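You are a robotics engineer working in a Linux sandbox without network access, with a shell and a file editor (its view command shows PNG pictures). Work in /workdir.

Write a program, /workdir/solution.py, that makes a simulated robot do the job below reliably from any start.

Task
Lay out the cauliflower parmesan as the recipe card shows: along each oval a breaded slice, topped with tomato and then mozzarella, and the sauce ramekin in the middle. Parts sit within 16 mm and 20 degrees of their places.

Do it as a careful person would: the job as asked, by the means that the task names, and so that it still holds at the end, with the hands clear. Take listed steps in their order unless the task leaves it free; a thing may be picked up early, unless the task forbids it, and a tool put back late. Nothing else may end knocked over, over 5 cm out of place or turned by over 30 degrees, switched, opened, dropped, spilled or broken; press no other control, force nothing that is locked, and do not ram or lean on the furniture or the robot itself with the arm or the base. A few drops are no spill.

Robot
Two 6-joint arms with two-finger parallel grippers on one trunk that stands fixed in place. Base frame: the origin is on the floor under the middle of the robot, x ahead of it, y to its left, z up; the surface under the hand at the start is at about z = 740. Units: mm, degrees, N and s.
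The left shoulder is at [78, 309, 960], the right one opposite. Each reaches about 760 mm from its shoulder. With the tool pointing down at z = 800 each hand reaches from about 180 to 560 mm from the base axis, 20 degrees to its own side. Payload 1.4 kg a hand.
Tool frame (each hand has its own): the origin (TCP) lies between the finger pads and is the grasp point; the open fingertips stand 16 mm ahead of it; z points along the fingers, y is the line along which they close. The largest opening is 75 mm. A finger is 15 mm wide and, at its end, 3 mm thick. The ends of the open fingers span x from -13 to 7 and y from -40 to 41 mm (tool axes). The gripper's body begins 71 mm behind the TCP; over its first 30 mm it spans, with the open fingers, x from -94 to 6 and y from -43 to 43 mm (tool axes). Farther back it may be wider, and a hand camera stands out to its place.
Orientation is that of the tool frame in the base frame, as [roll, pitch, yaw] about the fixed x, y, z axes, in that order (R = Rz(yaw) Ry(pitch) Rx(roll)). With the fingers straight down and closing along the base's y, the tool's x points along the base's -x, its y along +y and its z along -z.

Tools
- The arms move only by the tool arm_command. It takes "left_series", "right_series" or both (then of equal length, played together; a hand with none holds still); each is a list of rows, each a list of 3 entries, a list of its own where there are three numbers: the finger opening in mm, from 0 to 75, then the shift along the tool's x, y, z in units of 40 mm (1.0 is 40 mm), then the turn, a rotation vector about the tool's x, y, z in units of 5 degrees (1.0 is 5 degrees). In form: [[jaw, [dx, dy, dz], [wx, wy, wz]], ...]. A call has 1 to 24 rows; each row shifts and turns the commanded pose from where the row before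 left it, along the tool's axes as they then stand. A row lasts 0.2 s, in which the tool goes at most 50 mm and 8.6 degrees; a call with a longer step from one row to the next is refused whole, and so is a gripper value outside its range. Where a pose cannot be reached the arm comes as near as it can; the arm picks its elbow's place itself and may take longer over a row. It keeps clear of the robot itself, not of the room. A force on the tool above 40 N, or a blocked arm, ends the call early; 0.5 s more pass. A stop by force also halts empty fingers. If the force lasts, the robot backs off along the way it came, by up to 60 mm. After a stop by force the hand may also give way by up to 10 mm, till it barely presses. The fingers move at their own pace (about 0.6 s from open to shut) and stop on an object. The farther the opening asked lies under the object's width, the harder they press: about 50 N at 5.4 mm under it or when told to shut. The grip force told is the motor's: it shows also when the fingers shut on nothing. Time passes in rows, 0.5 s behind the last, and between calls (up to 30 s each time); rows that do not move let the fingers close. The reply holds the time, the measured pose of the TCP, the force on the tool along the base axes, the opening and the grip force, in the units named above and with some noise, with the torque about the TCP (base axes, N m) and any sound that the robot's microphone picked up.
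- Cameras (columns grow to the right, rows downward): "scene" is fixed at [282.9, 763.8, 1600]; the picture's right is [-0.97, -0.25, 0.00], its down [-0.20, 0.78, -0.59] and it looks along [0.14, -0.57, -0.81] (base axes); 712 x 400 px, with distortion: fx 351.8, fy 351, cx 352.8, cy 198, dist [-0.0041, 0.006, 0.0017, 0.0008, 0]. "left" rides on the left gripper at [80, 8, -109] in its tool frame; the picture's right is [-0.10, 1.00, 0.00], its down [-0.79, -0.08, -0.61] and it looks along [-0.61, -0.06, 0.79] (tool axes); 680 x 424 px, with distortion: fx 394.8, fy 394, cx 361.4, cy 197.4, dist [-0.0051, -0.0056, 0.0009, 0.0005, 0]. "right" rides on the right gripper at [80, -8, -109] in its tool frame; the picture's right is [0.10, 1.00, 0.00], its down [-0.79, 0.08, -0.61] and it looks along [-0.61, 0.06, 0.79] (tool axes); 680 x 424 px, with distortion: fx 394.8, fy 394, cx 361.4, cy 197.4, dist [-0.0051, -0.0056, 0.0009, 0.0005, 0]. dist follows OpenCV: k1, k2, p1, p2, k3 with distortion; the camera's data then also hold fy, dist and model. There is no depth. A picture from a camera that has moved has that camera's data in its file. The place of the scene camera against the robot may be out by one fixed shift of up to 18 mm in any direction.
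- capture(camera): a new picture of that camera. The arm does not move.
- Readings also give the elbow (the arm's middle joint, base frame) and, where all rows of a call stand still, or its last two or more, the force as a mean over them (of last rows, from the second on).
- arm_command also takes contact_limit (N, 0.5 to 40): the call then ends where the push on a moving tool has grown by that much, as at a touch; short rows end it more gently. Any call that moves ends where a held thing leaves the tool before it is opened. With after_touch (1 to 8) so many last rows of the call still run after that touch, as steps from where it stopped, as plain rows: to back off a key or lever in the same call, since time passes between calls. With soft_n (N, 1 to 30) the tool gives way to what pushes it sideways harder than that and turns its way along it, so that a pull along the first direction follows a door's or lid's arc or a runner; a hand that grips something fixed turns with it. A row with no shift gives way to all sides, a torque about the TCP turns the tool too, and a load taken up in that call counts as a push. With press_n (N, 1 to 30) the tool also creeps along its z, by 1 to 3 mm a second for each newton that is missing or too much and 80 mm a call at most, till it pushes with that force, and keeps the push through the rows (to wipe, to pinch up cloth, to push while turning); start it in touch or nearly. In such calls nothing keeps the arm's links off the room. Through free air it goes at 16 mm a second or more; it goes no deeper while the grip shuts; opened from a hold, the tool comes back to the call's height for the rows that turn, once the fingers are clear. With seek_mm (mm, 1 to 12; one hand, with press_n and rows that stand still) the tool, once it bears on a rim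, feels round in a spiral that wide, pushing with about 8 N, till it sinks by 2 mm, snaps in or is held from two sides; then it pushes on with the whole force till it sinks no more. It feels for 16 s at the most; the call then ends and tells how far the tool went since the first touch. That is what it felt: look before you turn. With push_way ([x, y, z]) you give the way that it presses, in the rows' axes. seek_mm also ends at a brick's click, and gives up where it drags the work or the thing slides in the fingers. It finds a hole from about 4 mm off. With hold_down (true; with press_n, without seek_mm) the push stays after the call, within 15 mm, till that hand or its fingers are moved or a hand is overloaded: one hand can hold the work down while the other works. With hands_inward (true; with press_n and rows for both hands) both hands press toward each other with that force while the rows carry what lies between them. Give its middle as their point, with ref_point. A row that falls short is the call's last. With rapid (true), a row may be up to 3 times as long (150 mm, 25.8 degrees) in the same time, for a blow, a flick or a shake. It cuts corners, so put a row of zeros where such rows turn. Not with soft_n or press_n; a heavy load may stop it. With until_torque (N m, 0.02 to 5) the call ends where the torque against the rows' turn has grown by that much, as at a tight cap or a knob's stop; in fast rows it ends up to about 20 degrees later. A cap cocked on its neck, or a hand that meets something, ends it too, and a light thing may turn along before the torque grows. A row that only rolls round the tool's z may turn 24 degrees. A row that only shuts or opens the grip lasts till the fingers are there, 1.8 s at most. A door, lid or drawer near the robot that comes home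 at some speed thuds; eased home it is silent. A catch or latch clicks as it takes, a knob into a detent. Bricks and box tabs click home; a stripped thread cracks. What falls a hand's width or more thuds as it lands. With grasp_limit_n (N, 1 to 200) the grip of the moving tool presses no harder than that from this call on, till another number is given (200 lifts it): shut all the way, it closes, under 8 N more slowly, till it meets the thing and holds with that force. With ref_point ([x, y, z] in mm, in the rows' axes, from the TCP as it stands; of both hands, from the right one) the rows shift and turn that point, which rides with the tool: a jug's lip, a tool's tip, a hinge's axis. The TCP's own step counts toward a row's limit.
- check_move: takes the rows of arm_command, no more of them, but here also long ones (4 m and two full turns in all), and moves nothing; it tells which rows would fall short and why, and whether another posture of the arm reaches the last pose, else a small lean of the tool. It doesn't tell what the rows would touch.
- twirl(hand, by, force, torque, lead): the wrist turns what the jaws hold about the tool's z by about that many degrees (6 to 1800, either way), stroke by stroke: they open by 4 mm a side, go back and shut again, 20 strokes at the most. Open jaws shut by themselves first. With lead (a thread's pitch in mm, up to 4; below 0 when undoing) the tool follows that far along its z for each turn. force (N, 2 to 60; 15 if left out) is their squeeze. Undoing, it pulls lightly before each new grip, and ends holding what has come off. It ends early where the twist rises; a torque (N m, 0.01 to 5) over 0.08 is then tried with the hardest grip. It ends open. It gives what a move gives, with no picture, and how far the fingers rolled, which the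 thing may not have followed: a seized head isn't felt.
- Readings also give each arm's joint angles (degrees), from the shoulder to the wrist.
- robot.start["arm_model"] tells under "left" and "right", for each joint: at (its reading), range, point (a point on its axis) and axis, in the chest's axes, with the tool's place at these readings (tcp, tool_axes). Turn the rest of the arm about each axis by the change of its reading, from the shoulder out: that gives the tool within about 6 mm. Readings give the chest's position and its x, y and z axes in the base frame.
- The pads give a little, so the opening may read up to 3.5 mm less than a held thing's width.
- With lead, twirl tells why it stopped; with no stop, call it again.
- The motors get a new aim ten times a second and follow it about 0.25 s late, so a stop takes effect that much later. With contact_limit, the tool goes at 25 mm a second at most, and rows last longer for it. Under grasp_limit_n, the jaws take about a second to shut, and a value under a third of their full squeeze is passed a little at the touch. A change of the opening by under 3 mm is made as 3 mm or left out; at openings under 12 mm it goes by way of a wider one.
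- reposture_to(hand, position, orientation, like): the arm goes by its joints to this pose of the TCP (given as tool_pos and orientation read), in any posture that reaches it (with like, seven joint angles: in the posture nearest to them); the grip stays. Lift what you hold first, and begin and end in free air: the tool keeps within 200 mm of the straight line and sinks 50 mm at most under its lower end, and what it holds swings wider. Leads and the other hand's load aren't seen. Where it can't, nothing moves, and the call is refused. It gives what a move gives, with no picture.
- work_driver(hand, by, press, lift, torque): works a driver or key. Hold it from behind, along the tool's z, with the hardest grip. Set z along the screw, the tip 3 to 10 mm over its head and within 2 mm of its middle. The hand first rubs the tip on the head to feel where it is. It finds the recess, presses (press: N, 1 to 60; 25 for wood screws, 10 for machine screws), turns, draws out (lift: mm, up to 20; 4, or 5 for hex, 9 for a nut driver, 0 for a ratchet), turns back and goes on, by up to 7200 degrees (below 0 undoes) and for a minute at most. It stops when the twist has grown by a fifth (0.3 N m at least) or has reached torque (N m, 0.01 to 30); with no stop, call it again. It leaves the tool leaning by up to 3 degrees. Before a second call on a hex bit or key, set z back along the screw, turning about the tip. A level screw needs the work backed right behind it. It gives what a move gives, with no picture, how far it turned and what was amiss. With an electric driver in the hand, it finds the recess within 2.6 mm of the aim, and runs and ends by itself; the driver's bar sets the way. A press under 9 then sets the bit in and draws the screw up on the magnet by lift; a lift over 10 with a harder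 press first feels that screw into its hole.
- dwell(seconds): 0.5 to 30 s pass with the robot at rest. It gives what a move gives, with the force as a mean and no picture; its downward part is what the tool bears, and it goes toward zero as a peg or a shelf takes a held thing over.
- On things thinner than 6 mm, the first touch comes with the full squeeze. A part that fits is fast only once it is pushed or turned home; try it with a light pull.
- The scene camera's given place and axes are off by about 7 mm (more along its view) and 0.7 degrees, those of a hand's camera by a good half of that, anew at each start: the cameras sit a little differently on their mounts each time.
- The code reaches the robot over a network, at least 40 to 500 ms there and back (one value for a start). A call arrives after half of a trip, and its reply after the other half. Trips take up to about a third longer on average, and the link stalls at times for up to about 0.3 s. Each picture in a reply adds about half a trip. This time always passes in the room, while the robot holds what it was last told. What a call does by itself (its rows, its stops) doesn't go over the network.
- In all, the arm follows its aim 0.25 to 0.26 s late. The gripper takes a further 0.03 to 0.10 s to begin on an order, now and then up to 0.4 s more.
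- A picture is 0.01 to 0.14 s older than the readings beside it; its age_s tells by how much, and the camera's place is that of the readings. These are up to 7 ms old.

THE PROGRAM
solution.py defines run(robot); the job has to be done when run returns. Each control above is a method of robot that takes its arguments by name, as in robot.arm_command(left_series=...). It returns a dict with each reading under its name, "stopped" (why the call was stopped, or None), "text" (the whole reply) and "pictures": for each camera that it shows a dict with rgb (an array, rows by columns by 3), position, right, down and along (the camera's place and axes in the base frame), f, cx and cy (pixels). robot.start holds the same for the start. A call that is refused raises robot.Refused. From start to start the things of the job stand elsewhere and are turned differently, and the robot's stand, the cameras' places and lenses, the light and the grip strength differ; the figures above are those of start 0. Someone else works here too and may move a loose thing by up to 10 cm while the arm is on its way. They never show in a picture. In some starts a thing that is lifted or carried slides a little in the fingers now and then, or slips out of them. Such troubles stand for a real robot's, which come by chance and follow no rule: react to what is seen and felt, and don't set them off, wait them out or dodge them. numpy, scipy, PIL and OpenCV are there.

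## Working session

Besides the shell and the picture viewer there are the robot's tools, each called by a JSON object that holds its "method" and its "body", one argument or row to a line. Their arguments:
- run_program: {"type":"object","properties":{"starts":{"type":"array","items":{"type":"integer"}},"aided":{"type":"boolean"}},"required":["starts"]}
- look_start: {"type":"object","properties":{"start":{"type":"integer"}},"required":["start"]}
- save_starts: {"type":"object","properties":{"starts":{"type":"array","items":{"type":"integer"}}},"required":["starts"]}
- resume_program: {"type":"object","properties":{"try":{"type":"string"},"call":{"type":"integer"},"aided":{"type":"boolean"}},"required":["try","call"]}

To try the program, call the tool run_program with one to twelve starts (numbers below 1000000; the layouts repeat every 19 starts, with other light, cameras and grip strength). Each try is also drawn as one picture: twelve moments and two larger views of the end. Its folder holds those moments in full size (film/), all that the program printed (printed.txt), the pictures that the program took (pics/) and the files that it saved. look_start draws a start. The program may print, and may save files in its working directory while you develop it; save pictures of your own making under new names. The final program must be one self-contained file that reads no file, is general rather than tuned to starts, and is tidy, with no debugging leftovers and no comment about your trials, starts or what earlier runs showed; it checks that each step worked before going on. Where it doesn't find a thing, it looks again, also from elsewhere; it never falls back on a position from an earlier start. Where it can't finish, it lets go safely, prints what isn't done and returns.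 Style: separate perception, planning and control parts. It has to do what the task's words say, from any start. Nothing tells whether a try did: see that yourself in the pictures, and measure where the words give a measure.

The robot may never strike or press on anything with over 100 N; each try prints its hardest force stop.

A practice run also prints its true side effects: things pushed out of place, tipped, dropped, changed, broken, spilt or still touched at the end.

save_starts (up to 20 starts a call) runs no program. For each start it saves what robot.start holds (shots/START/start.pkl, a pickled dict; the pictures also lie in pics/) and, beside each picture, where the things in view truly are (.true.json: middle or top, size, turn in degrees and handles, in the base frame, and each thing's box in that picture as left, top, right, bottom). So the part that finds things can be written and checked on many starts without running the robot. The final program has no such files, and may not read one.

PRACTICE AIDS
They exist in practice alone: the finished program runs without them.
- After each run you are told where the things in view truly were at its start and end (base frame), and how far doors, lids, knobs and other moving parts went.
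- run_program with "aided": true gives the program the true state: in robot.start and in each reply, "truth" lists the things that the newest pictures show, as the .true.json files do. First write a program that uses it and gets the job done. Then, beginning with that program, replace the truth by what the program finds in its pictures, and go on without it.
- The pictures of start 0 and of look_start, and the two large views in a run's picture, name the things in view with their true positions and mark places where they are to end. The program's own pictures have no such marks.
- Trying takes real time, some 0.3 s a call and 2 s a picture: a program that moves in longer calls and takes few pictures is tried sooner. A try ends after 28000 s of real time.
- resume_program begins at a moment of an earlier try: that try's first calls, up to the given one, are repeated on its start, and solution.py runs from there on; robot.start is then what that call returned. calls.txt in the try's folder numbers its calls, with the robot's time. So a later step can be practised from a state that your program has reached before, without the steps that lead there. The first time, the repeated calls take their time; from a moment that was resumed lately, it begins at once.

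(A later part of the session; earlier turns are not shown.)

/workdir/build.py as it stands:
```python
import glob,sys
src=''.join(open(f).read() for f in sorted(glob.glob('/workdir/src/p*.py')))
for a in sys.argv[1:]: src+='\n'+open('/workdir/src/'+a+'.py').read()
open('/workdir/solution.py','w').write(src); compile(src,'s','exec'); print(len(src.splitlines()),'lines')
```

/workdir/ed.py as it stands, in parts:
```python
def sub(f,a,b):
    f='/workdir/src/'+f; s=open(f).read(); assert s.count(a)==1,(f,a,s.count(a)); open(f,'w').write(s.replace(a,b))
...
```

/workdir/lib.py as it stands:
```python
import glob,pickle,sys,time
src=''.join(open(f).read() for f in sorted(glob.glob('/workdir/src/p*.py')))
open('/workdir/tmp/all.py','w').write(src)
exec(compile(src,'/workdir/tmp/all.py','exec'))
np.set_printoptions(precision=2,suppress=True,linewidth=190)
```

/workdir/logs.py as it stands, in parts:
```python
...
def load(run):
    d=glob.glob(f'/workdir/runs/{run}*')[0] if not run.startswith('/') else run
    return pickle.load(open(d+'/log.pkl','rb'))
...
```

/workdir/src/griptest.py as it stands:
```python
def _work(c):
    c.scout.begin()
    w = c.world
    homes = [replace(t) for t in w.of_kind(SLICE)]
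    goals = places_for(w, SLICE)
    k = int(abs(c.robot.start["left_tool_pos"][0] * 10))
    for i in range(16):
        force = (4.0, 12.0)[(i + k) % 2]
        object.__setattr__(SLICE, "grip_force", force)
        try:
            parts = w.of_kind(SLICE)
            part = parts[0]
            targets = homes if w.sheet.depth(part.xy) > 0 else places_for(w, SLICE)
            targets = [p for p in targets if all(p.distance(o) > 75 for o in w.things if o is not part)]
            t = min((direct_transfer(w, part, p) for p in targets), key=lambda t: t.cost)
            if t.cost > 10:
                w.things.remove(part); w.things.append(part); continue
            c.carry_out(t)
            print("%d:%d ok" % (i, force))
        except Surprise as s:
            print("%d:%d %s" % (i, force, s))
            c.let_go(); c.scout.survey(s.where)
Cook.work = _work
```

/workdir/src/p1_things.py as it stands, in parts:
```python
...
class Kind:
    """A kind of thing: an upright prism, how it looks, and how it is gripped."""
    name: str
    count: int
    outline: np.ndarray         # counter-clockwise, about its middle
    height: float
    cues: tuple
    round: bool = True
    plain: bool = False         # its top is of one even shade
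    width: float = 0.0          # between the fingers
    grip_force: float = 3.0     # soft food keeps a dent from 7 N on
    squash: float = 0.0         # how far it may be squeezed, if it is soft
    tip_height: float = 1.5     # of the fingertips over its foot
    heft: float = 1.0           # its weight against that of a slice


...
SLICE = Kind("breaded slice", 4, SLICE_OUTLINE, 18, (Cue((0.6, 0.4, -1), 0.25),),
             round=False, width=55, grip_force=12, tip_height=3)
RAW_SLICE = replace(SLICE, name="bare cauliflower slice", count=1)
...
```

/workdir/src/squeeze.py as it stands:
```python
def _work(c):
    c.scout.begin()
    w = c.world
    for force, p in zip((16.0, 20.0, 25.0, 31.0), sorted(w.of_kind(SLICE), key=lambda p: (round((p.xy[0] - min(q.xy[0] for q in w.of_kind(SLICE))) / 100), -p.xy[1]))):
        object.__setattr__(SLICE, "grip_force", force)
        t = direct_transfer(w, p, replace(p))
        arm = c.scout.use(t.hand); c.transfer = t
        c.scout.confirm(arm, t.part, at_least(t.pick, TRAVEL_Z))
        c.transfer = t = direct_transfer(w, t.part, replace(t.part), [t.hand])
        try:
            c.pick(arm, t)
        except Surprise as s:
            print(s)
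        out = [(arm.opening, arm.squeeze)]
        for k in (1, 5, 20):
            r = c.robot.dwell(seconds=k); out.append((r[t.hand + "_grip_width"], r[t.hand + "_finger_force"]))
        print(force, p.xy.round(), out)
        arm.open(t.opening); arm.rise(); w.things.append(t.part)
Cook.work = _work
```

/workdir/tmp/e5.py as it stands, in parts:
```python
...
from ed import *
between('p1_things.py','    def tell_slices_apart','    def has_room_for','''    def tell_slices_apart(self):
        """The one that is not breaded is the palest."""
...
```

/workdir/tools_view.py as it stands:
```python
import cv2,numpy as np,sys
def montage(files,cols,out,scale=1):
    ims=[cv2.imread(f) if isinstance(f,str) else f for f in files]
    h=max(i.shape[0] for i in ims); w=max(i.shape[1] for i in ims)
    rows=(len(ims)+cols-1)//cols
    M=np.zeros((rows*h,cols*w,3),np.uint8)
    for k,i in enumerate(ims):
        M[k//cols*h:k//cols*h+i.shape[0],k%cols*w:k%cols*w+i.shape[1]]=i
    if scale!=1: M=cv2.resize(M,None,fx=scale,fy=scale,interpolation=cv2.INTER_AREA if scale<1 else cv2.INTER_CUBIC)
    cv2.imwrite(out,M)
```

{"method": "run_program", "body": {
  "starts": [58,62,56],
  "aided": true
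}}

```text
start 58: the program ran to its end; ended at 512 s after 180 calls; force stops 0; side effects: none; picture: runs/028_start58/film.png
truly, at the start (base frame, mm): lined baking sheet middle [330.0, 150.0, 747.0], turned -6.0 degrees; breaded cauliflower slice middle [288.0, 478.0, 753.0], turned -86.0 degrees; tomato slice middle [247.0, -163.0, 749.0], turned -88.0 degrees; vegan mozzarella slice middle [245.0, -90.0, 749.0], turned -88.0 degrees; breaded cauliflower slice middle [288.0, 360.0, 753.0], turned 87.0 degrees; tomato slice middle [345.0, -87.0, 749.0], turned -38.0 degrees; vegan mozzarella slice middle [250.0, -236.0, 749.0], turned -88.0 degrees; breaded cauliflower slice middle [388.0, 477.0, 753.0], turned 94.0 degrees; tomato slice middle [350.0, -233.0, 749.0], turned 12.0 degrees; vegan mozzarella slice middle [347.0, -160.0, 749.0], turned -88.0 degrees; breaded cauliflower slice middle [387.0, 359.0, 753.0], turned -93.0 degrees; tomato slice middle [447.0, -157.0, 749.0], turned 62.0 degrees; vegan mozzarella slice middle [449.0, -230.0, 749.0], turned -88.0 degrees; sauce ramekin middle [493.0, 358.0, 762.0], turned -90.0 degrees; cauliflower tray middle [393.0, 418.0, 747.0], turned -90.0 degrees; topping tray middle [347.0, -160.0, 747.0], turned -88.0 degrees
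truly, at the end (base frame, mm): lined baking sheet middle [330.0, 150.0, 747.0], turned -6.0 degrees; breaded cauliflower slice middle [287.0, 479.0, 753.0], turned -87.0 degrees; tomato slice middle [247.0, -163.0, 749.0], turned -88.0 degrees; vegan mozzarella slice middle [245.0, -90.0, 749.0], turned -88.0 degrees; breaded cauliflower slice middle [289.0, 361.0, 753.0], turned 87.0 degrees; tomato slice middle [345.0, -87.0, 749.0], turned -38.0 degrees; vegan mozzarella slice middle [250.0, -236.0, 749.0], turned -88.0 degrees; breaded cauliflower slice middle [390.0, 478.0, 753.0], turned 94.0 degrees; tomato slice middle [350.0, -233.0, 749.0], turned 12.0 degrees; vegan mozzarella slice middle [347.0, -160.0, 749.0], turned -88.0 degrees; breaded cauliflower slice middle [388.0, 360.0, 753.0], turned -93.0 degrees; tomato slice middle [447.0, -157.0, 749.0], turned 62.0 degrees; vegan mozzarella slice middle [449.0, -230.0, 749.0], turned -88.0 degrees; sauce ramekin middle [493.0, 359.0, 762.0], turned -90.0 degrees; cauliflower tray middle [393.0, 419.0, 747.0], turned -90.0 degrees; unbreaded cauliflower slice middle [493.0, 470.0, 752.0], turned -82.0 degrees
16.0 [282. 479.] [(51.0, 13.6), (51.0, 14.5), (51.0, 14.0), (51.0, 14.1)]
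20.0 [283. 361.] [(52.5, 18.2), (52.5, 18.5), (52.5, 17.6), (52.5, 17.0)]
25.0 [382. 479.] [(51.6, 23.6), (51.6, 23.7), (51.6, 24.0), (51.6, 23.7)]
31.0 [383. 361.] [(49.6, 27.9), (49.6, 26.8), (49.6, 26.7), (49.6, 27.2)]
Not in place: 4 x breaded slice, 4 x tomato slice, 4 x mozzarella slice, 1 x sauce ramekin.
calls 180 time 511.7 cpu 34 MB 271

start 62: the program ran to its end; ended at 708 s after 231 calls; force stops 0; side effects: none; picture: runs/028_start62/film.png
truly, at the start (base frame, mm): lined baking sheet middle [391.0, 205.0, 747.0], turned 172.0 degrees; breaded cauliflower slice middle [324.0, 547.0, 753.0], turned -84.0 degrees; tomato slice middle [304.0, -112.0, 749.0], turned -93.0 degrees; vegan mozzarella slice middle [308.0, -39.0, 749.0], turned -93.0 degrees; breaded cauliflower slice middle [327.0, 429.0, 753.0], turned 89.0 degrees; tomato slice middle [408.0, -44.0, 749.0], turned -43.0 degrees; vegan mozzarella slice middle [300.0, -185.0, 749.0], turned -93.0 degrees; breaded cauliflower slice middle [424.0, 550.0, 753.0], turned 96.0 degrees; tomato slice middle [399.0, -190.0, 749.0], turned 7.0 degrees; vegan mozzarella slice middle [403.0, -117.0, 749.0], turned -93.0 degrees; breaded cauliflower slice middle [427.0, 432.0, 753.0], turned -91.0 degrees; tomato slice middle [503.0, -123.0, 749.0], turned 57.0 degrees; vegan mozzarella slice middle [499.0, -196.0, 749.0], turned -93.0 degrees; sauce ramekin middle [532.0, 434.0, 762.0], turned -88.0 degrees; topping tray middle [403.0, -117.0, 747.0], turned -93.0 degrees; cauliflower tray middle [430.0, 491.0, 747.0], turned -88.0 degrees
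truly, at the end (base frame, mm): lined baking sheet middle [391.0, 205.0, 747.0], turned 172.0 degrees; breaded cauliflower slice middle [324.0, 549.0, 753.0], turned -85.0 degrees; tomato slice middle [304.0, -112.0, 749.0], turned -93.0 degrees; vegan mozzarella slice middle [308.0, -39.0, 749.0], turned -93.0 degrees; breaded cauliflower slice middle [330.0, 431.0, 753.0], turned 88.0 degrees; tomato slice middle [408.0, -44.0, 749.0], turned -43.0 degrees; breaded cauliflower slice middle [427.0, 551.0, 753.0], turned 95.0 degrees; tomato slice middle [399.0, -190.0, 749.0], turned 7.0 degrees; vegan mozzarella slice middle [403.0, -117.0, 749.0], turned -93.0 degrees; breaded cauliflower slice middle [427.0, 434.0, 753.0], turned -92.0 degrees; tomato slice middle [503.0, -123.0, 749.0], turned 57.0 degrees; vegan mozzarella slice middle [499.0, -196.0, 749.0], turned -93.0 degrees; sauce ramekin middle [532.0, 435.0, 762.0], turned -88.0 degrees; cauliflower tray middle [431.0, 492.0, 747.0], turned -88.0 degrees; unbreaded cauliflower slice middle [529.0, 546.0, 752.0], turned -80.0 degrees; topping tray middle [403.0, -117.0, 747.0], turned -93.0 degrees
16.0 [328. 547.] [(50.7, 14.4), (50.7, 14.3), (50.7, 14.5), (50.7, 14.0)]
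20.0 [332. 429.] [(52.5, 15.7), (52.5, 15.5), (52.5, 16.3), (52.5, 16.0)]
25.0 [429. 550.] [(51.8, 21.6), (51.8, 21.7), (51.8, 21.7), (51.8, 21.5)]
31.0 [432. 432.] [(49.6, 29.3), (49.7, 29.1), (49.7, 29.3), (49.7, 29.1)]
Not in place: 4 x breaded slice, 4 x tomato slice, 4 x mozzarella slice, 1 x sauce ramekin.
calls 231 time 708.1 cpu 135 MB 337

start 56: the program ran to its end; ended at 534 s after 185 calls; force stops 0; side effects: none; picture: runs/028_start56/film.png
truly, at the start (base frame, mm): lined baking sheet middle [478.0, 105.0, 747.0], turned -92.0 degrees; breaded cauliflower slice middle [369.0, 515.0, 753.0], turned -98.0 degrees; tomato slice middle [341.0, -217.0, 749.0], turned -89.0 degrees; vegan mozzarella slice middle [339.0, -144.0, 749.0], turned -89.0 degrees; breaded cauliflower slice middle [345.0, 400.0, 753.0], turned 75.0 degrees; tomato slice middle [439.0, -142.0, 749.0], turned -39.0 degrees; vegan mozzarella slice middle [343.0, -290.0, 749.0], turned -89.0 degrees; breaded cauliflower slice middle [467.0, 495.0, 753.0], turned 82.0 degrees; tomato slice middle [443.0, -288.0, 749.0], turned 11.0 degrees; vegan mozzarella slice middle [441.0, -215.0, 749.0], turned -89.0 degrees; breaded cauliflower slice middle [443.0, 380.0, 753.0], turned -105.0 degrees; tomato slice middle [541.0, -213.0, 749.0], turned 61.0 degrees; vegan mozzarella slice middle [542.0, -286.0, 749.0], turned -89.0 degrees; sauce ramekin middle [546.0, 358.0, 762.0], turned -102.0 degrees; cauliflower tray middle [460.0, 436.0, 747.0], turned -102.0 degrees; topping tray middle [441.0, -215.0, 747.0], turned -89.0 degrees
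truly, at the end (base frame, mm): lined baking sheet middle [478.0, 105.0, 747.0], turned -92.0 degrees; breaded cauliflower slice middle [369.0, 516.0, 753.0], turned -98.0 degrees; tomato slice middle [341.0, -217.0, 749.0], turned -89.0 degrees; vegan mozzarella slice middle [339.0, -144.0, 749.0], turned -89.0 degrees; breaded cauliflower slice middle [348.0, 399.0, 753.0], turned 74.0 degrees; tomato slice middle [439.0, -142.0, 749.0], turned -39.0 degrees; vegan mozzarella slice middle [343.0, -290.0, 749.0], turned -89.0 degrees; breaded cauliflower slice middle [468.0, 495.0, 753.0], turned 82.0 degrees; tomato slice middle [443.0, -288.0, 749.0], turned 11.0 degrees; vegan mozzarella slice middle [441.0, -215.0, 749.0], turned -89.0 degrees; breaded cauliflower slice middle [444.0, 380.0, 753.0], turned -105.0 degrees; tomato slice middle [541.0, -213.0, 749.0], turned 61.0 degrees; vegan mozzarella slice middle [542.0, -286.0, 749.0], turned -89.0 degrees; sauce ramekin middle [546.0, 358.0, 762.0], turned -102.0 degrees; topping tray middle [441.0, -215.0, 747.0], turned -89.0 degrees; cauliflower tray middle [460.0, 437.0, 747.0], turned -102.0 degrees
16.0 [378. 508.] [(51.5, 9.7), (51.5, 10.3), (51.5, 10.4), (51.5, 9.8)]
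20.0 [352. 393.] [(52.8, 16.1), (52.8, 15.7), (52.7, 16.4), (52.6, 16.2)]
25.0 [476. 486.] [(52.6, 20.7), (52.6, 21.7), (52.6, 21.2), (52.5, 21.2)]
31.0 [449. 370.] [(49.9, 29.1), (49.9, 29.6), (49.9, 29.0), (49.9, 29.0)]
Not in place: 4 x breaded slice, 4 x tomato slice, 4 x mozzarella slice, 1 x sauce ramekin.
calls 185 time 534.4 cpu 41 MB 272
```

```bash
cd /workdir && rm src/squeeze.py src/griptest.py && python - <<'EOF'
import sys; sys.path.insert(0,'/workdir')
from ed import *
sub('p1_things.py','grip_force=12','grip_force=16')
sub('p1_things.py','grip_force: float = 3.0 ','grip_force: float = 6.0 ')
EOF
python build.py dev inject
```

```text
2098 lines
```

{"method": "run_program", "body": {
  "starts": [38,39,40,41,42,43],
  "aided": true
}}

```text
start 38: the program ran to its end; ended at 2449 s after 940 calls; force stops 0; side effects: none; picture: runs/029_start38/film.png
truly, at the start (base frame, mm): lined baking sheet middle [495.0, 171.0, 747.0], turned -19.0 degrees; breaded cauliflower slice middle [416.0, 562.0, 753.0], turned -83.0 degrees; tomato slice middle [404.0, -169.0, 749.0], turned -94.0 degrees; vegan mozzarella slice middle [409.0, -96.0, 749.0], turned -94.0 degrees; breaded cauliflower slice middle [423.0, 444.0, 753.0], turned 90.0 degrees; tomato slice middle [509.0, -102.0, 749.0], turned -44.0 degrees; vegan mozzarella slice middle [399.0, -241.0, 749.0], turned -94.0 degrees; breaded cauliflower slice middle [516.0, 568.0, 753.0], turned 97.0 degrees; tomato slice middle [499.0, -248.0, 749.0], turned 6.0 degrees; vegan mozzarella slice middle [504.0, -175.0, 749.0], turned -94.0 degrees; breaded cauliflower slice middle [523.0, 450.0, 753.0], turned -90.0 degrees; tomato slice middle [604.0, -181.0, 749.0], turned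 56.0 degrees; vegan mozzarella slice middle [599.0, -254.0, 749.0], turned -94.0 degrees; sauce ramekin middle [628.0, 455.0, 762.0], turned -87.0 degrees; topping tray middle [504.0, -175.0, 747.0], turned -94.0 degrees; cauliflower tray middle [525.0, 509.0, 747.0], turned -87.0 degrees
truly, at the end (base frame, mm): lined baking sheet middle [495.0, 171.0, 747.0], turned -19.0 degrees; breaded cauliflower slice middle [432.0, 246.0, 753.0], turned -21.0 degrees; tomato slice middle [433.0, 250.0, 767.0], turned -56.0 degrees; vegan mozzarella slice middle [430.0, 251.0, 778.0], turned -53.0 degrees; breaded cauliflower slice middle [398.0, 150.0, 753.0], turned -17.0 degrees; tomato slice middle [394.0, 153.0, 767.0], turned -53.0 degrees; vegan mozzarella slice middle [593.0, 190.0, 778.0], turned -42.0 degrees; breaded cauliflower slice middle [593.0, 189.0, 753.0], turned -21.0 degrees; tomato slice middle [597.0, 189.0, 767.0], turned 49.0 degrees; vegan mozzarella slice middle [396.0, 154.0, 778.0], turned -64.0 degrees; breaded cauliflower slice middle [564.0, 93.0, 753.0], turned -22.0 degrees; tomato slice middle [561.0, 94.0, 767.0], turned 19.0 degrees; vegan mozzarella slice middle [562.0, 97.0, 778.0], turned -3.0 degrees; sauce ramekin middle [497.0, 171.0, 762.0], turned -117.0 degrees; cauliflower tray middle [525.0, 509.0, 747.0], turned -87.0 degrees; topping tray middle [504.0, -175.0, 747.0], turned -94.0 degrees
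DROP breaded slice 135
Looking again: a breaded slice slipped out.
DROP tomato slice 349
Looking again: a tomato slice slipped out.
DROP tomato slice 466
Looking again: a tomato slice slipped out.
DROP tomato slice 606
Looking again: a tomato slice slipped out.
DROP tomato slice 645
Looking again: a tomato slice slipped out.
Looking again: the fingers do not get down beside a mozzarella slice.
DROP mozzarella slice 848
Looking again: a mozzarella slice slipped out.
All parts are in place.
calls 940 time 2448.6 cpu 226 MB 294

start 39: the program ran to its end; ended at 6679 s after 2193 calls; force stops 0; side effects: none; picture: runs/029_start39/film.png
truly, at the start (base frame, mm): lined baking sheet middle [330.0, 150.0, 747.0], turned -6.0 degrees; breaded cauliflower slice middle [288.0, 478.0, 753.0], turned -86.0 degrees; tomato slice middle [247.0, -163.0, 749.0], turned -88.0 degrees; vegan mozzarella slice middle [245.0, -90.0, 749.0], turned -88.0 degrees; breaded cauliflower slice middle [288.0, 360.0, 753.0], turned 87.0 degrees; tomato slice middle [345.0, -87.0, 749.0], turned -38.0 degrees; vegan mozzarella slice middle [250.0, -236.0, 749.0], turned -88.0 degrees; breaded cauliflower slice middle [388.0, 477.0, 753.0], turned 94.0 degrees; tomato slice middle [350.0, -233.0, 749.0], turned 12.0 degrees; vegan mozzarella slice middle [347.0, -160.0, 749.0], turned -88.0 degrees; breaded cauliflower slice middle [387.0, 359.0, 753.0], turned -93.0 degrees; tomato slice middle [447.0, -157.0, 749.0], turned 62.0 degrees; vegan mozzarella slice middle [449.0, -230.0, 749.0], turned -88.0 degrees; sauce ramekin middle [493.0, 358.0, 762.0], turned -90.0 degrees; topping tray middle [347.0, -160.0, 747.0], turned -88.0 degrees; cauliflower tray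 middle [393.0, 418.0, 747.0], turned -90.0 degrees
truly, at the end (base frame, mm): lined baking sheet middle [330.0, 149.0, 747.0], turned -6.0 degrees; breaded cauliflower slice middle [242.0, 106.0, 753.0], turned -2.0 degrees; tomato slice middle [247.0, 207.0, 767.0], turned 178.0 degrees; vegan mozzarella slice middle [239.0, 106.0, 778.0], turned 11.0 degrees; breaded cauliflower slice middle [250.0, 209.0, 753.0], turned -8.0 degrees; tomato slice middle [422.0, 192.0, 767.0], turned -32.0 degrees; vegan mozzarella slice middle [242.0, 210.0, 778.0], turned -39.0 degrees; breaded cauliflower slice middle [426.0, 187.0, 753.0], turned -4.0 degrees; tomato slice middle [240.0, 110.0, 767.0], turned -42.0 degrees; vegan mozzarella slice middle [425.0, 191.0, 778.0], turned -141.0 degrees; breaded cauliflower slice middle [416.0, 89.0, 753.0], turned -5.0 degrees; tomato slice middle [413.0, 93.0, 767.0], turned 87.0 degrees; vegan mozzarella slice middle [415.0, 93.0, 778.0], turned -83.0 degrees; sauce ramekin middle [328.0, 150.0, 762.0], turned -120.0 degrees; cauliflower tray middle [393.0, 418.0, 747.0], turned -90.0 degrees; topping tray middle [347.0, -160.0, 747.0], turned -88.0 degrees
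DROP breaded slice 169
Looking again: a breaded slice slipped out.
DROP tomato slice 248
Looking again: a tomato slice slipped out.
Looking again: a tomato slice is missing.
DROP mozzarella slice 494
Looking again: a mozzarella slice slipped out.
DROP mozzarella slice 552
Looking again: a mozzarella slice slipped out.
DROP mozzarella slice 629
Looking again: a mozzarella slice slipped out.
Looking again: the fingers do not get down beside a mozzarella slice.
DROP mozzarella slice 728
Looking again: a mozzarella slice slipped out.
Looking again: the fingers did not close on a mozzarella slice.
Looking again: a mozzarella slice is missing.
Looking again: a mozzarella slice is missing.
Looking again: a mozzarella slice is missing.
Looking again: a mozzarella slice is not where it was.
Looking again: a mozzarella slice is missing.
Looking again: a mozzarella slice is missing.
Looking again: a mozzarella slice is not where it was.
Looking again: a mozzarella slice is missing.
Looking again: a mozzarella slice is missing.
Looking again: a mozzarella slice is missing.
Looking again: a mozzarella slice is missing.
Looking again: a mozzarella slice is missing.
Looking again: a mozzarella slice is missing.
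Looking again: a mozzarella slice is not where it was.
Looking again: a mozzarella slice is missing.
All parts are in place.
calls 2193 time 6679.0 cpu 1105 MB 377

start 40: the program ran to its end; ended at 1977 s after 813 calls; force stops 0; side effects: none; picture: runs/029_start40/film.png
truly, at the start (base frame, mm): lined baking sheet middle [491.0, 279.0, 747.0], turned -107.0 degrees; breaded cauliflower slice middle [426.0, 670.0, 753.0], turned -88.0 degrees; tomato slice middle [393.0, -90.0, 749.0], turned -86.0 degrees; vegan mozzarella slice middle [387.0, -17.0, 749.0], turned -86.0 degrees; breaded cauliflower slice middle [423.0, 553.0, 753.0], turned 85.0 degrees; tomato slice middle [487.0, -10.0, 749.0], turned -36.0 degrees; vegan mozzarella slice middle [398.0, -163.0, 749.0], turned -86.0 degrees; breaded cauliflower slice middle [526.0, 668.0, 753.0], turned 92.0 degrees; tomato slice middle [498.0, -155.0, 749.0], turned 14.0 degrees; vegan mozzarella slice middle [492.0, -83.0, 749.0], turned -86.0 degrees; breaded cauliflower slice middle [523.0, 550.0, 753.0], turned -95.0 degrees; tomato slice middle [592.0, -75.0, 749.0], turned 64.0 degrees; vegan mozzarella slice middle [598.0, -148.0, 749.0], turned -86.0 degrees; sauce ramekin middle [628.0, 546.0, 762.0], turned -92.0 degrees; cauliflower tray middle [529.0, 609.0, 747.0], turned -92.0 degrees; unbreaded cauliflower slice middle [630.0, 658.0, 752.0], turned -84.0 degrees
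truly, at the end (base frame, mm): lined baking sheet middle [491.0, 279.0, 747.0], turned -107.0 degrees; breaded cauliflower slice middle [468.0, 375.0, 753.0], turned -107.0 degrees; tomato slice middle [565.0, 349.0, 767.0], turned -32.0 degrees; vegan mozzarella slice middle [472.0, 378.0, 778.0], turned -32.0 degrees; breaded cauliflower slice middle [418.0, 208.0, 753.0], turned -108.0 degrees; tomato slice middle [468.0, 379.0, 767.0], turned -2.0 degrees; vegan mozzarella slice middle [506.0, 183.0, 778.0], turned -51.0 degrees; breaded cauliflower slice middle [514.0, 174.0, 753.0], turned -109.0 degrees; tomato slice middle [514.0, 181.0, 767.0], turned 48.0 degrees; vegan mozzarella slice middle [568.0, 348.0, 778.0], turned -42.0 degrees; breaded cauliflower slice middle [564.0, 348.0, 753.0], turned -107.0 degrees; tomato slice middle [419.0, 215.0, 767.0], turned 99.0 degrees; vegan mozzarella slice middle [419.0, 213.0, 778.0], turned 9.0 degrees; sauce ramekin middle [491.0, 279.0, 762.0], turned -121.0 degrees; cauliflower tray middle [529.0, 609.0, 747.0], turned -92.0 degrees
DROP breaded slice 133
Looking again: a breaded slice slipped out.
DROP breaded slice 154
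Looking again: a breaded slice slipped out.
DROP breaded slice 199
Looking again: a breaded slice slipped out.
DROP breaded slice 349
Looking again: a breaded slice slipped out.
DROP breaded slice 423
Looking again: a breaded slice slipped out.
DROP tomato slice 560
Looking again: a tomato slice slipped out.
All parts are in place.
calls 813 time 1976.7 cpu 176 MB 280

start 41: the program ran to its end; ended at 1754 s after 733 calls; force stops 0; side effects: none; picture: runs/029_start41/film.png
truly, at the start (base frame, mm): lined baking sheet middle [436.0, 87.0, 747.0], turned -96.0 degrees; breaded cauliflower slice middle [366.0, 479.0, 753.0], turned -93.0 degrees; tomato slice middle [340.0, -264.0, 749.0], turned -89.0 degrees; vegan mozzarella slice middle [339.0, -191.0, 749.0], turned -89.0 degrees; breaded cauliflower slice middle [351.0, 362.0, 753.0], turned 80.0 degrees; tomato slice middle [439.0, -189.0, 749.0], turned -39.0 degrees; vegan mozzarella slice middle [341.0, -337.0, 749.0], turned -89.0 degrees; breaded cauliflower slice middle [466.0, 466.0, 753.0], turned 87.0 degrees; tomato slice middle [441.0, -335.0, 749.0], turned 11.0 degrees; vegan mozzarella slice middle [440.0, -262.0, 749.0], turned -89.0 degrees; breaded cauliflower slice middle [450.0, 349.0, 753.0], turned -100.0 degrees; tomato slice middle [540.0, -261.0, 749.0], turned 61.0 degrees; vegan mozzarella slice middle [541.0, -334.0, 749.0], turned -89.0 degrees; sauce ramekin middle [554.0, 335.0, 762.0], turned -97.0 degrees; cauliflower tray middle [463.0, 407.0, 747.0], turned -97.0 degrees; topping tray middle [440.0, -262.0, 747.0], turned -89.0 degrees
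truly, at the end (base frame, mm): lined baking sheet middle [436.0, 87.0, 747.0], turned -96.0 degrees; breaded cauliflower slice middle [494.0, 170.0, 753.0], turned -97.0 degrees; tomato slice middle [378.0, 5.0, 767.0], turned -56.0 degrees; vegan mozzarella slice middle [496.0, 169.0, 778.0], turned -46.0 degrees; breaded cauliflower slice middle [477.0, -7.0, 753.0], turned -98.0 degrees; tomato slice middle [395.0, 181.0, 767.0], turned -47.0 degrees; vegan mozzarella slice middle [379.0, 7.0, 778.0], turned -86.0 degrees; breaded cauliflower slice middle [392.0, 178.0, 753.0], turned -96.0 degrees; tomato slice middle [497.0, 170.0, 767.0], turned -39.0 degrees; vegan mozzarella slice middle [397.0, 179.0, 778.0], turned -39.0 degrees; breaded cauliflower slice middle [378.0, 3.0, 753.0], turned -98.0 degrees; tomato slice middle [481.0, -3.0, 767.0], turned 94.0 degrees; vegan mozzarella slice middle [479.0, -4.0, 778.0], turned -95.0 degrees; sauce ramekin middle [435.0, 88.0, 762.0], turned -127.0 degrees; topping tray middle [440.0, -262.0, 747.0], turned -89.0 degrees; cauliflower tray middle [463.0, 407.0, 747.0], turned -97.0 degrees
DROP breaded slice 132
Looking again: a breaded slice slipped out.
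DROP breaded slice 179
Looking again: a breaded slice slipped out.
DROP tomato slice 409
Looking again: a tomato slice slipped out.
DROP mozzarella slice 593
Looking again: a mozzarella slice slipped out.
All parts are in place.
calls 733 time 1753.7 cpu 194 MB 277

start 42: the program ran to its end; ended at 2017 s after 812 calls; force stops 0; side effects: none; picture: runs/029_start42/film.png
truly, at the start (base frame, mm): lined baking sheet middle [483.0, 92.0, 747.0], turned -79.0 degrees; breaded cauliflower slice middle [382.0, 486.0, 753.0], turned -87.0 degrees; tomato slice middle [335.0, -249.0, 749.0], turned -92.0 degrees; vegan mozzarella slice middle [338.0, -176.0, 749.0], turned -92.0 degrees; breaded cauliflower slice middle [380.0, 368.0, 753.0], turned 86.0 degrees; tomato slice middle [438.0, -180.0, 749.0], turned -42.0 degrees; vegan mozzarella slice middle [332.0, -321.0, 749.0], turned -92.0 degrees; breaded cauliflower slice middle [482.0, 484.0, 753.0], turned 93.0 degrees; tomato slice middle [432.0, -326.0, 749.0], turned 8.0 degrees; vegan mozzarella slice middle [435.0, -253.0, 749.0], turned -92.0 degrees; breaded cauliflower slice middle [480.0, 366.0, 753.0], turned -94.0 degrees; tomato slice middle [535.0, -257.0, 749.0], turned 58.0 degrees; vegan mozzarella slice middle [532.0, -330.0, 749.0], turned -92.0 degrees; sauce ramekin middle [585.0, 363.0, 762.0], turned -91.0 degrees; topping tray middle [435.0, -253.0, 747.0], turned -92.0 degrees; cauliflower tray middle [486.0, 425.0, 747.0], turned -91.0 degrees
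truly, at the end (base frame, mm): lined baking sheet middle [483.0, 92.0, 747.0], turned -79.0 degrees; breaded cauliflower slice middle [418.0, 168.0, 753.0], turned -81.0 degrees; tomato slice middle [548.0, 17.0, 767.0], turned -84.0 degrees; vegan mozzarella slice middle [521.0, 188.0, 778.0], turned -44.0 degrees; breaded cauliflower slice middle [450.0, -3.0, 753.0], turned -82.0 degrees; tomato slice middle [416.0, 167.0, 767.0], turned 72.0 degrees; vegan mozzarella slice middle [454.0, -1.0, 778.0], turned -93.0 degrees; breaded cauliflower slice middle [548.0, 11.0, 753.0], turned -81.0 degrees; tomato slice middle [518.0, 188.0, 767.0], turned -14.0 degrees; vegan mozzarella slice middle [416.0, 167.0, 778.0], turned -44.0 degrees; breaded cauliflower slice middle [517.0, 187.0, 753.0], turned -80.0 degrees; tomato slice middle [453.0, -2.0, 767.0], turned 97.0 degrees; vegan mozzarella slice middle [547.0, 14.0, 778.0], turned -93.0 degrees; sauce ramekin middle [483.0, 91.0, 762.0], turned -121.0 degrees; topping tray middle [436.0, -253.0, 747.0], turned -92.0 degrees; cauliflower tray middle [486.0, 425.0, 747.0], turned -91.0 degrees
DROP breaded slice 135
Looking again: a breaded slice slipped out.
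DROP breaded slice 175
Looking again: a breaded slice slipped out.
DROP breaded slice 276
Looking again: a breaded slice slipped out.
DROP tomato slice 338
Looking again: a tomato slice slipped out.
DROP tomato slice 410
Looking again: a tomato slice slipped out.
DROP tomato slice 500
Looking again: a tomato slice slipped out.
All parts are in place.
calls 812 time 2017.0 cpu 101 MB 284

start 43: the program ran to its end; ended at 3329 s after 1254 calls; force stops 0; side effects: none; picture: runs/029_start43/film.png
truly, at the start (base frame, mm): lined baking sheet middle [391.0, 205.0, 747.0], turned 172.0 degrees; breaded cauliflower slice middle [323.0, 547.0, 753.0], turned -84.0 degrees; tomato slice middle [304.0, -112.0, 749.0], turned -93.0 degrees; vegan mozzarella slice middle [308.0, -39.0, 749.0], turned -93.0 degrees; breaded cauliflower slice middle [327.0, 430.0, 753.0], turned 89.0 degrees; tomato slice middle [408.0, -44.0, 749.0], turned -43.0 degrees; vegan mozzarella slice middle [300.0, -184.0, 749.0], turned -93.0 degrees; breaded cauliflower slice middle [424.0, 550.0, 753.0], turned 96.0 degrees; tomato slice middle [400.0, -190.0, 749.0], turned 7.0 degrees; vegan mozzarella slice middle [404.0, -117.0, 749.0], turned -93.0 degrees; breaded cauliflower slice middle [427.0, 432.0, 753.0], turned -91.0 degrees; tomato slice middle [503.0, -123.0, 749.0], turned 57.0 degrees; vegan mozzarella slice middle [499.0, -196.0, 749.0], turned -93.0 degrees; sauce ramekin middle [532.0, 434.0, 762.0], turned -88.0 degrees; topping tray middle [404.0, -117.0, 747.0], turned -93.0 degrees; cauliflower tray middle [430.0, 491.0, 747.0], turned -88.0 degrees
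truly, at the end (base frame, mm): lined baking sheet middle [391.0, 205.0, 747.0], turned 172.0 degrees; breaded cauliflower slice middle [477.0, 141.0, 753.0], turned -9.0 degrees; tomato slice middle [313.0, 270.0, 767.0], turned -43.0 degrees; vegan mozzarella slice middle [312.0, 269.0, 778.0], turned -51.0 degrees; breaded cauliflower slice middle [314.0, 269.0, 753.0], turned -10.0 degrees; tomato slice middle [486.0, 244.0, 767.0], turned 9.0 degrees; vegan mozzarella slice middle [295.0, 171.0, 778.0], turned -164.0 degrees; breaded cauliflower slice middle [489.0, 240.0, 753.0], turned -11.0 degrees; tomato slice middle [297.0, 169.0, 767.0], turned 19.0 degrees; vegan mozzarella slice middle [490.0, 242.0, 778.0], turned -51.0 degrees; breaded cauliflower slice middle [300.0, 168.0, 753.0], turned -9.0 degrees; tomato slice middle [471.0, 144.0, 767.0], turned 88.0 degrees; vegan mozzarella slice middle [471.0, 143.0, 778.0], turned -74.0 degrees; sauce ramekin middle [393.0, 205.0, 762.0], turned -129.0 degrees; cauliflower tray middle [430.0, 491.0, 747.0], turned -88.0 degrees; unbreaded cauliflower slice middle [528.0, 546.0, 752.0], turned -80.0 degrees
DROP breaded slice 239
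Looking again: a breaded slice slipped out.
Looking again: a mozzarella slice is not where it was.
DROP breaded slice 473
Looking again: a breaded slice slipped out.
DROP breaded slice 574
Looking again: a breaded slice slipped out.
DROP breaded slice 694
Looking again: a breaded slice slipped out.
DROP breaded slice 796
Looking again: a breaded slice slipped out.
DROP breaded slice 835
Looking again: a breaded slice slipped out.
Looking again: a mozzarella slice does not lie between the fingers.
Looking again: a mozzarella slice is not where it was.
All parts are in place.
calls 1254 time 3328.8 cpu 654 MB 360
```

```bash
cd /workdir; python ev.py 029; grep -v "^   #\|sheet\|things" runs/029_start43/trace.txt | sed 's/ t([^ ]*//g' | head -42 | cut -c1-330
```

```text
029_start38 b 4.0 yaw 3 t 5.8 v 4.5 s 2.0 | picks 19 views 236 maxF 8 sounds 
029_start39 b 5.3 yaw 4 t 3.1 v 6.1 s 2.2 | picks 20 views 672 maxF 8 sounds 
029_start40 b 6.3 yaw 2 t 5.7 v 7.6 s 0.0 | picks 19 views 209 maxF 8 sounds 
029_start41 b 3.9 yaw 2 t 5.2 v 3.0 s 1.4 | picks 18 views 188 maxF 8 sounds 
029_start42 b 4.2 yaw 3 t 3.0 v 5.7 s 1.0 | picks 21 views 187 maxF 7 sounds 
029_start43 b 6.2 yaw 3 t 3.9 v 4.9 s 2.0 | picks 20 views 350 maxF 7 sounds 
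   sighting left 236 0.95 0 [392.6 205.9  -9.1]
   sighting right 260 0.90 0 [396.5 207.   -8.1]
   s(536,436,744)0.87 b(427,552,744,97,r0.29)0.95 b(331,431,744,90,r0.28)0.93 b(430,433,744,-92,r0.30)0.89 b(327,549,744,-84,r0.28)0.87 u(529,549,744,-76,r0.09)0.73 m(304,-183,744)0.88 m(312,-37,744)0.88 m(408,-116,744)0.79
   faint [('m', array([ 692., -208.]), 765, np.float64(0.54)), ('m', array([ 691., -208.]), 765, np.float64(0.52)), ('m', array([ 700., -209.]), 756, np.float64(0.47)), ('m', array([ 502., -195.]), 744, 0.45)]
#129 survey None
   s(536,436,744)0.87 b(427,552,744,97,r0.29)0.95 b(331,430,744,90,r0.28)0.93 b(431,433,744,-90,r0.30)0.89 b(327,549,744,-84,r0.28)0.87 u(531,548,744,-78,r0.09)0.73 m(304,-183,744)0.88 m(312,-37,744)0.88 m(408,-115,744)0.79
   faint [('m', array([ 688., -207.]), 769, np.float64(0.64)), ('m', array([ 689., -207.]), 769, np.float64(0.64)), ('m', array([291., 384.]), 740, np.float64(0.56)), ('m', array([291., 384.]), 740, np.float64(0.56))]
   calibrated #207 [ 0.1  0.1 -0.  -1.2  0.2  0.4 -4.  -2.7  9.5 -0.4 -0.1 -0.1  0.5  0.2  1.8  0.8 -0.8] cpu 164
   calibrated #207 [-0.2 -0.   0.  -1.2  0.7  0.2  1.5  1.7  3.8  0.2 -0.2  0.1  0.4  0.1  1.8  0.9 -0.7] cpu 164
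#207 left breaded slice [331.  429.5] -> [315.4 268.4] cost 0.1 [331.  428.1 763.5  89.5   5. ] 74.0
#230 left breaded slice [427.4 552.9] -> [489.8 243.9] cost 0.1 [427.5 551.5 763.5  96.9   5. ] 74.0
DROP breaded slice 239
Looking again: a breaded slice slipped out.
#242 survey [415.3 262.1]
   s(534,436,744)0.87 b(429,433,744,-90,r0.30)0.89 b(325,549,744,-84,r0.28)0.87 u(529,548,744,-78,r0.09)0.73 m(304,-183,744)0.88 m(312,-37,744)0.88 m(408,-115,744)0.79 b(320,270,744,-10,r0.28)0.93
   faint [('m', array([395., 386.]), 737, np.float64(0.43)), ('m', array([354., 343.]), 732, np.float64(0.43)), ('m', array([400., 218.]), 729, np.float64(0.42)), ('m', array([290., 303.]), 742, np.float64(0.33))]
   s(536,436,744)0.87 b(429,433,744,-90,r0.30)0.89 b(327,548,744,-84,r0.28)0.87 u(530,547,744,-79,r0.09)0.73 m(304,-183,744)0.88 m(312,-37,744)0.88 m(408,-115,744)0.79 b(319,269,744,-9,r0.28)0.93 b(420,525,744,87,r0.29)0.87 m(499,130,744)0.64
   faint [('m', array([680., -50.]), 770, np.float64(0.55)), ('m', array([679., -50.]), 771, np.float64(0.54)), ('m', array([ 503., -194.]), 744, 0.48), ('m', array([276., 224.]), 733, np.float64(0.46))]
#307 left breaded slice [419.9 524.8] -> [489.8 243.1] cost 0.1 [419.8 523.4 763.5  86.9   5. ] 74.0
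#329 left mozzarella slice [498.6 130.5] -> [420.9 189.1] cost 1.3 [495.4 130.5 762.6   0.1  15. ] 60.0
Looking again: a mozzarella slice is not where it was.
#336 survey [499.2 131. ]
   s(535,436,744)0.87 b(428,433,744,-90,r0.30)0.89 b(326,548,744,-84,r0.28)0.87 u(529,547,744,-79,r0.09)0.73 m(304,-183,744)0.88 m(312,-37,744)0.88 m(407,-116,744)0.79 b(319,270,744,-9,r0.28)0.93 b(494,241,744,-10,r0.29)0.87
   faint [('m', array([437., 283.]), 732, np.float64(0.4)), ('m', array([448., 200.]), 733, np.float64(0.4)), ('m', array([448., 200.]), 733, np.float64(0.39)), ('m', array([640., 131.]), 781, np.float64(0.35))]
   s(536,436,744)0.87 b(431,433,744,-90,r0.30)0.89 b(327,550,744,-83,r0.28)0.87 u(530,548,744,-75,r0.09)0.73 m(304,-183,744)0.88 m(311,-37,744)0.88 m(408,-115,744)0.79 b(319,268,744,-10,r0.28)0.93 b(494,241,744,-11,r0.29)0.87
   faint [('m', array([ 691., -208.]), 767, np.float64(0.65)), ('m', array([ 691., -208.]), 767, np.float64(0.65)), ('m', array([ 691., -208.]), 767, np.float64(0.64)), ('m', array([658., -53.]), 787, np.float64(0.47))]
#439 left breaded slice [430.9 433. ] -> [476.  144.2] cost 0.5 [430.9 433.5 763.  -90.3   0. ] 74.0
#464 left breaded slice [328.  550.3] -> [301.4 170. ] cost 4.4 [328.3 547.2 763.9 -83.3 -20. ] 74.0
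DROP breaded slice 473
Looking again: a breaded slice slipped out.
#476 survey [425.6 209.5]
   s(535,437,744)0.87 u(529,549,744,-75,r0.09)0.73 m(304,-183,744)0.88 m(312,-36,744)0.88 m(408,-115,744)0.79 b(318,269,744,-10,r0.28)0.93 b(493,242,744,-10,r0.29)0.87 b(482,142,744,-5,r0.30)0.89
   faint [('b', array([398., 354.]), 754, 0.63), ('b', array([398., 354.]), 754, 0.63), ('b', array([398., 354.]), 754, 0.62), ('b', array([399., 354.]), 754, 0.61)]
   s(536,435,744)0.87 u(529,549,744,-75,r0.09)0.73 m(304,-182,744)0.88 m(312,-37,744)0.88 m(408,-115,744)0.79 b(317,268,744,-10,r0.28)0.93 b(494,241,744,-9,r0.29)0.87 b(482,141,744,-6,r0.30)0.89
   faint [('m', array([ 686., -207.]), 772, np.float64(0.64)), ('m', array([ 686., -207.]), 772, np.float64(0.63)), ('b', array([398., 355.]), 753, np.float64(0.58)), ('b', array([398., 354.]), 753, np.float64(0.58))]
#565 left breaded slice [482.  140.6] -> [474.5 143.7] cost 0.0 [480.6 140.8 763.5  -5.8   5. ] 74.0
DROP breaded slice 574
Looking again: a breaded slice slipped out.
#577 survey [391.5 171.4]
   s(536,436,744)0.87 u(529,549,744,-75,r0.09)0.73 m(304,-182,744)0.88 m(312,-36,744)0.88 m(408,-115,744)0.79 b(320,269,744,-10,r0.28)0.93 b(494,241,744,-10,r0.29)0.87 b(399,355,754,-73,r0.28)0.76 b(404,170,744,54,r0.26)0.86
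   faint [('m', array([264.,  81.]), 730, np.float64(0.35)), ('m', array([353., 133.]), 737, np.float64(0.35)), ('m', array([322., 136.]), 733, np.float64(0.21)), ('m', array([457., 332.]), 740, 0.17)]
   s(536,436,744)0.87 u(529,549,744,-75,r0.09)0.73 m(303,-183,744)0.88 m(312,-37,744)0.88 m(408,-115,744)0.79 b(319,269,744,-11,r0.28)0.93 b(495,240,744,-9,r0.29)0.87 b(400,354,754,-73,r0.28)0.76 b(404,170,744,53,r0.26)0.86
```

```bash
cd /workdir && awk '/DROP mozzarella slice 728/{p=1} p' runs/029_start39/trace.txt | grep -v "sheet\|things" | sed 's/ [tbsu]([^ ]*//g;s/np.float64//g;s/array//g' | head -48 | cut -c1-200; python - <<'EOF'
from logs import *
start,L=load('029_start39'); seen={}
for l in L:
    if l[0]=='view' and l[1]>720:
        for t in l[2]['truth']:
            if t['name'][:5]=='vegan' and t['centre'][2]<776: seen.setdefault((tuple(t['centre']),t['tilt']),l[1])
print(seen)
EOF
```

```text
DROP mozzarella slice 728
Looking again: a mozzarella slice slipped out.
#731 survey [260.   48.2]
   m(412,95,773)0.92 m(419,192,773)0.99 m(236,212,773)0.83 m(258,38,746,s0.02,0.21)0.90
#754 left mozzarella slice [258.4  37.7] -> [233.4 110.2] cost 5.4 [261.5  37.2 762.4  -8.5 -20. ] 60.0
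   #756 confirm [-0.3  0. ]  views 1
   #760 look [-0.7  0.6]
   #761 down [260.5  37.8 762.4] gap [ 1.   1.1 -0.5] w 59.8 0.1
Looking again: the fingers did not close on a mozzarella slice.
#764 survey [257.4  38.3]
   m(412,95,773)0.92 m(421,191,773)0.99 m(237,210,773)0.83
   faint [('m', ([207., 161.]), 734, (0.54)), ('m', ([257.,  46.]), 760, (0.46)), ('m', ([256.,  44.]), 757, (0.42)), ('m', ([255.,  43.]), 757, (0.4))]
   m(413,95,773)0.92 m(422,193,773)0.99 m(238,210,773)0.83
   faint [('m', ([ 602., -227.]), 768, (0.49)), ('m', ([ 603., -226.]), 768, (0.42)), ('m', ([ 604., -226.]), 767, (0.42)), ('m', ([ 615., -275.]), 756, (0.4))]
Looking again: a mozzarella slice is missing.
#871 survey None
   m(412,94,773)0.92 m(421,192,773)0.99 m(239,211,773)0.83
   faint [('m', ([ 606., -228.]), 764, (0.55)), ('m', ([ 607., -229.]), 763, (0.55)), ('m', ([ 607., -228.]), 764, (0.53)), ('m', ([256.,  41.]), 751, (0.38))]
Looking again: a mozzarella slice is missing.
#945 survey None
   m(413,94,773)0.92 m(421,192,773)0.99 m(238,209,773)0.83
   faint [('m', ([ 603., -227.]), 765, (0.54)), ('m', ([ 604., -226.]), 765, (0.5)), ('m', ([ 212., -259.]), 733, (0.41)), ('m', ([ 605., -271.]), 770, (0.37))]
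Looking again: a mozzarella slice is missing.
#1027 survey None
   m(412,94,773)0.92 m(421,193,773)0.99 m(240,210,773)0.83
   faint [('m', ([253.,  34.]), 755, (0.53)), ('m', ([254.,  34.]), 755, (0.52)), ('m', ([ 603., -227.]), 767, (0.45)), ('m', ([ 604., -227.]), 766, (0.45))]
#1105 right mozzarella slice [ 603.7 -226.5] -> [235. 109.] cost 12.6 [ 596.5 -226.9  783.2    3.2   40. ] 60.0
Looking again: a mozzarella slice is not where it was.
#1113 survey [ 603.7 -226.5]
   m(412,94,773)0.92 m(421,193,773)0.99 m(240,210,773)0.83
   faint [('m', ([ 604., -271.]), 772, (0.59)), ('m', ([ 638., -196.]), 771, (0.29)), ('m', ([ 637., -196.]), 774, (0.27))]
   m(412,94,773)0.92 m(420,192,773)0.99 m(239,210,773)0.83
   faint [('m', ([ 619., -105.]), 788, (0.39)), ('m', ([536., 508.]), 738, (0.33)), ('m', ([255.,  39.]), 751, (0.31)), ('m', ([522., 506.]), 759, (0.28))]
Looking again: a mozzarella slice is missing.
#1208 survey None
   m(412,94,773)0.92 m(421,192,773)0.99 m(238,210,773)0.83
   faint [('m', ([ 608., -227.]), 763, (0.56)), ('m', ([ 639., -164.]), 768, (0.4)), ('m', ([ 640., -163.]), 768, (0.4)), ('m', ([208., 154.]), 744, 0.3)]
Looking again: a mozzarella slice is missing.
#1290 survey None
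   m(413,94,773)0.92 m(421,192,773)0.99 m(238,210,773)0.83 m(619,-217,740)0.63
   faint [('m', ([ 603., -226.]), 766, (0.64)), ('m', ([ 603., -226.]), 767, (0.64)), ('m', ([ 605., -225.]), 765, (0.62)), ('m', ([ 607., -269.]), 769, (0.4))]
#1339 right mozzarella slice [ 619.5 -216.9] -> [235.7 106.8] cost 14.7 [ 612.3 -216.9  757.9    0.    40. ] 60.0
Looking again: a mozzarella slice is not where it was.
#1350 survey [ 619.5 -216.9]
   m(413,94,773)0.92 m(421,192,773)0.99 m(238,210,773)0.83
   faint [('m', ([ 638., -225.]), 811, (0.61)), ('m', ([ 605., -226.]), 764, (0.59)), ('m', ([ 606., -226.]), 764, (0.59)), ('m', ([ 605., -226.]), 765, (0.57))]
   m(413,94,773)0.92 m(421,193,773)0.99 m(239,210,773)0.83
   faint [('m', ([257.,  35.]), 757, (0.71)), ('m', ([257.,  35.]), 757, (0.67)), ('m', ([257.,  35.]), 757, (0.65)), ('m', ([ 643., -226.]), 806, (0.53))]
{((245.0, -88.0, 749.0), 0): 721, ((261.0, 35.0, 755.0), 33): 734, ((258.0, 38.0, 760.0), 90): 767}
```

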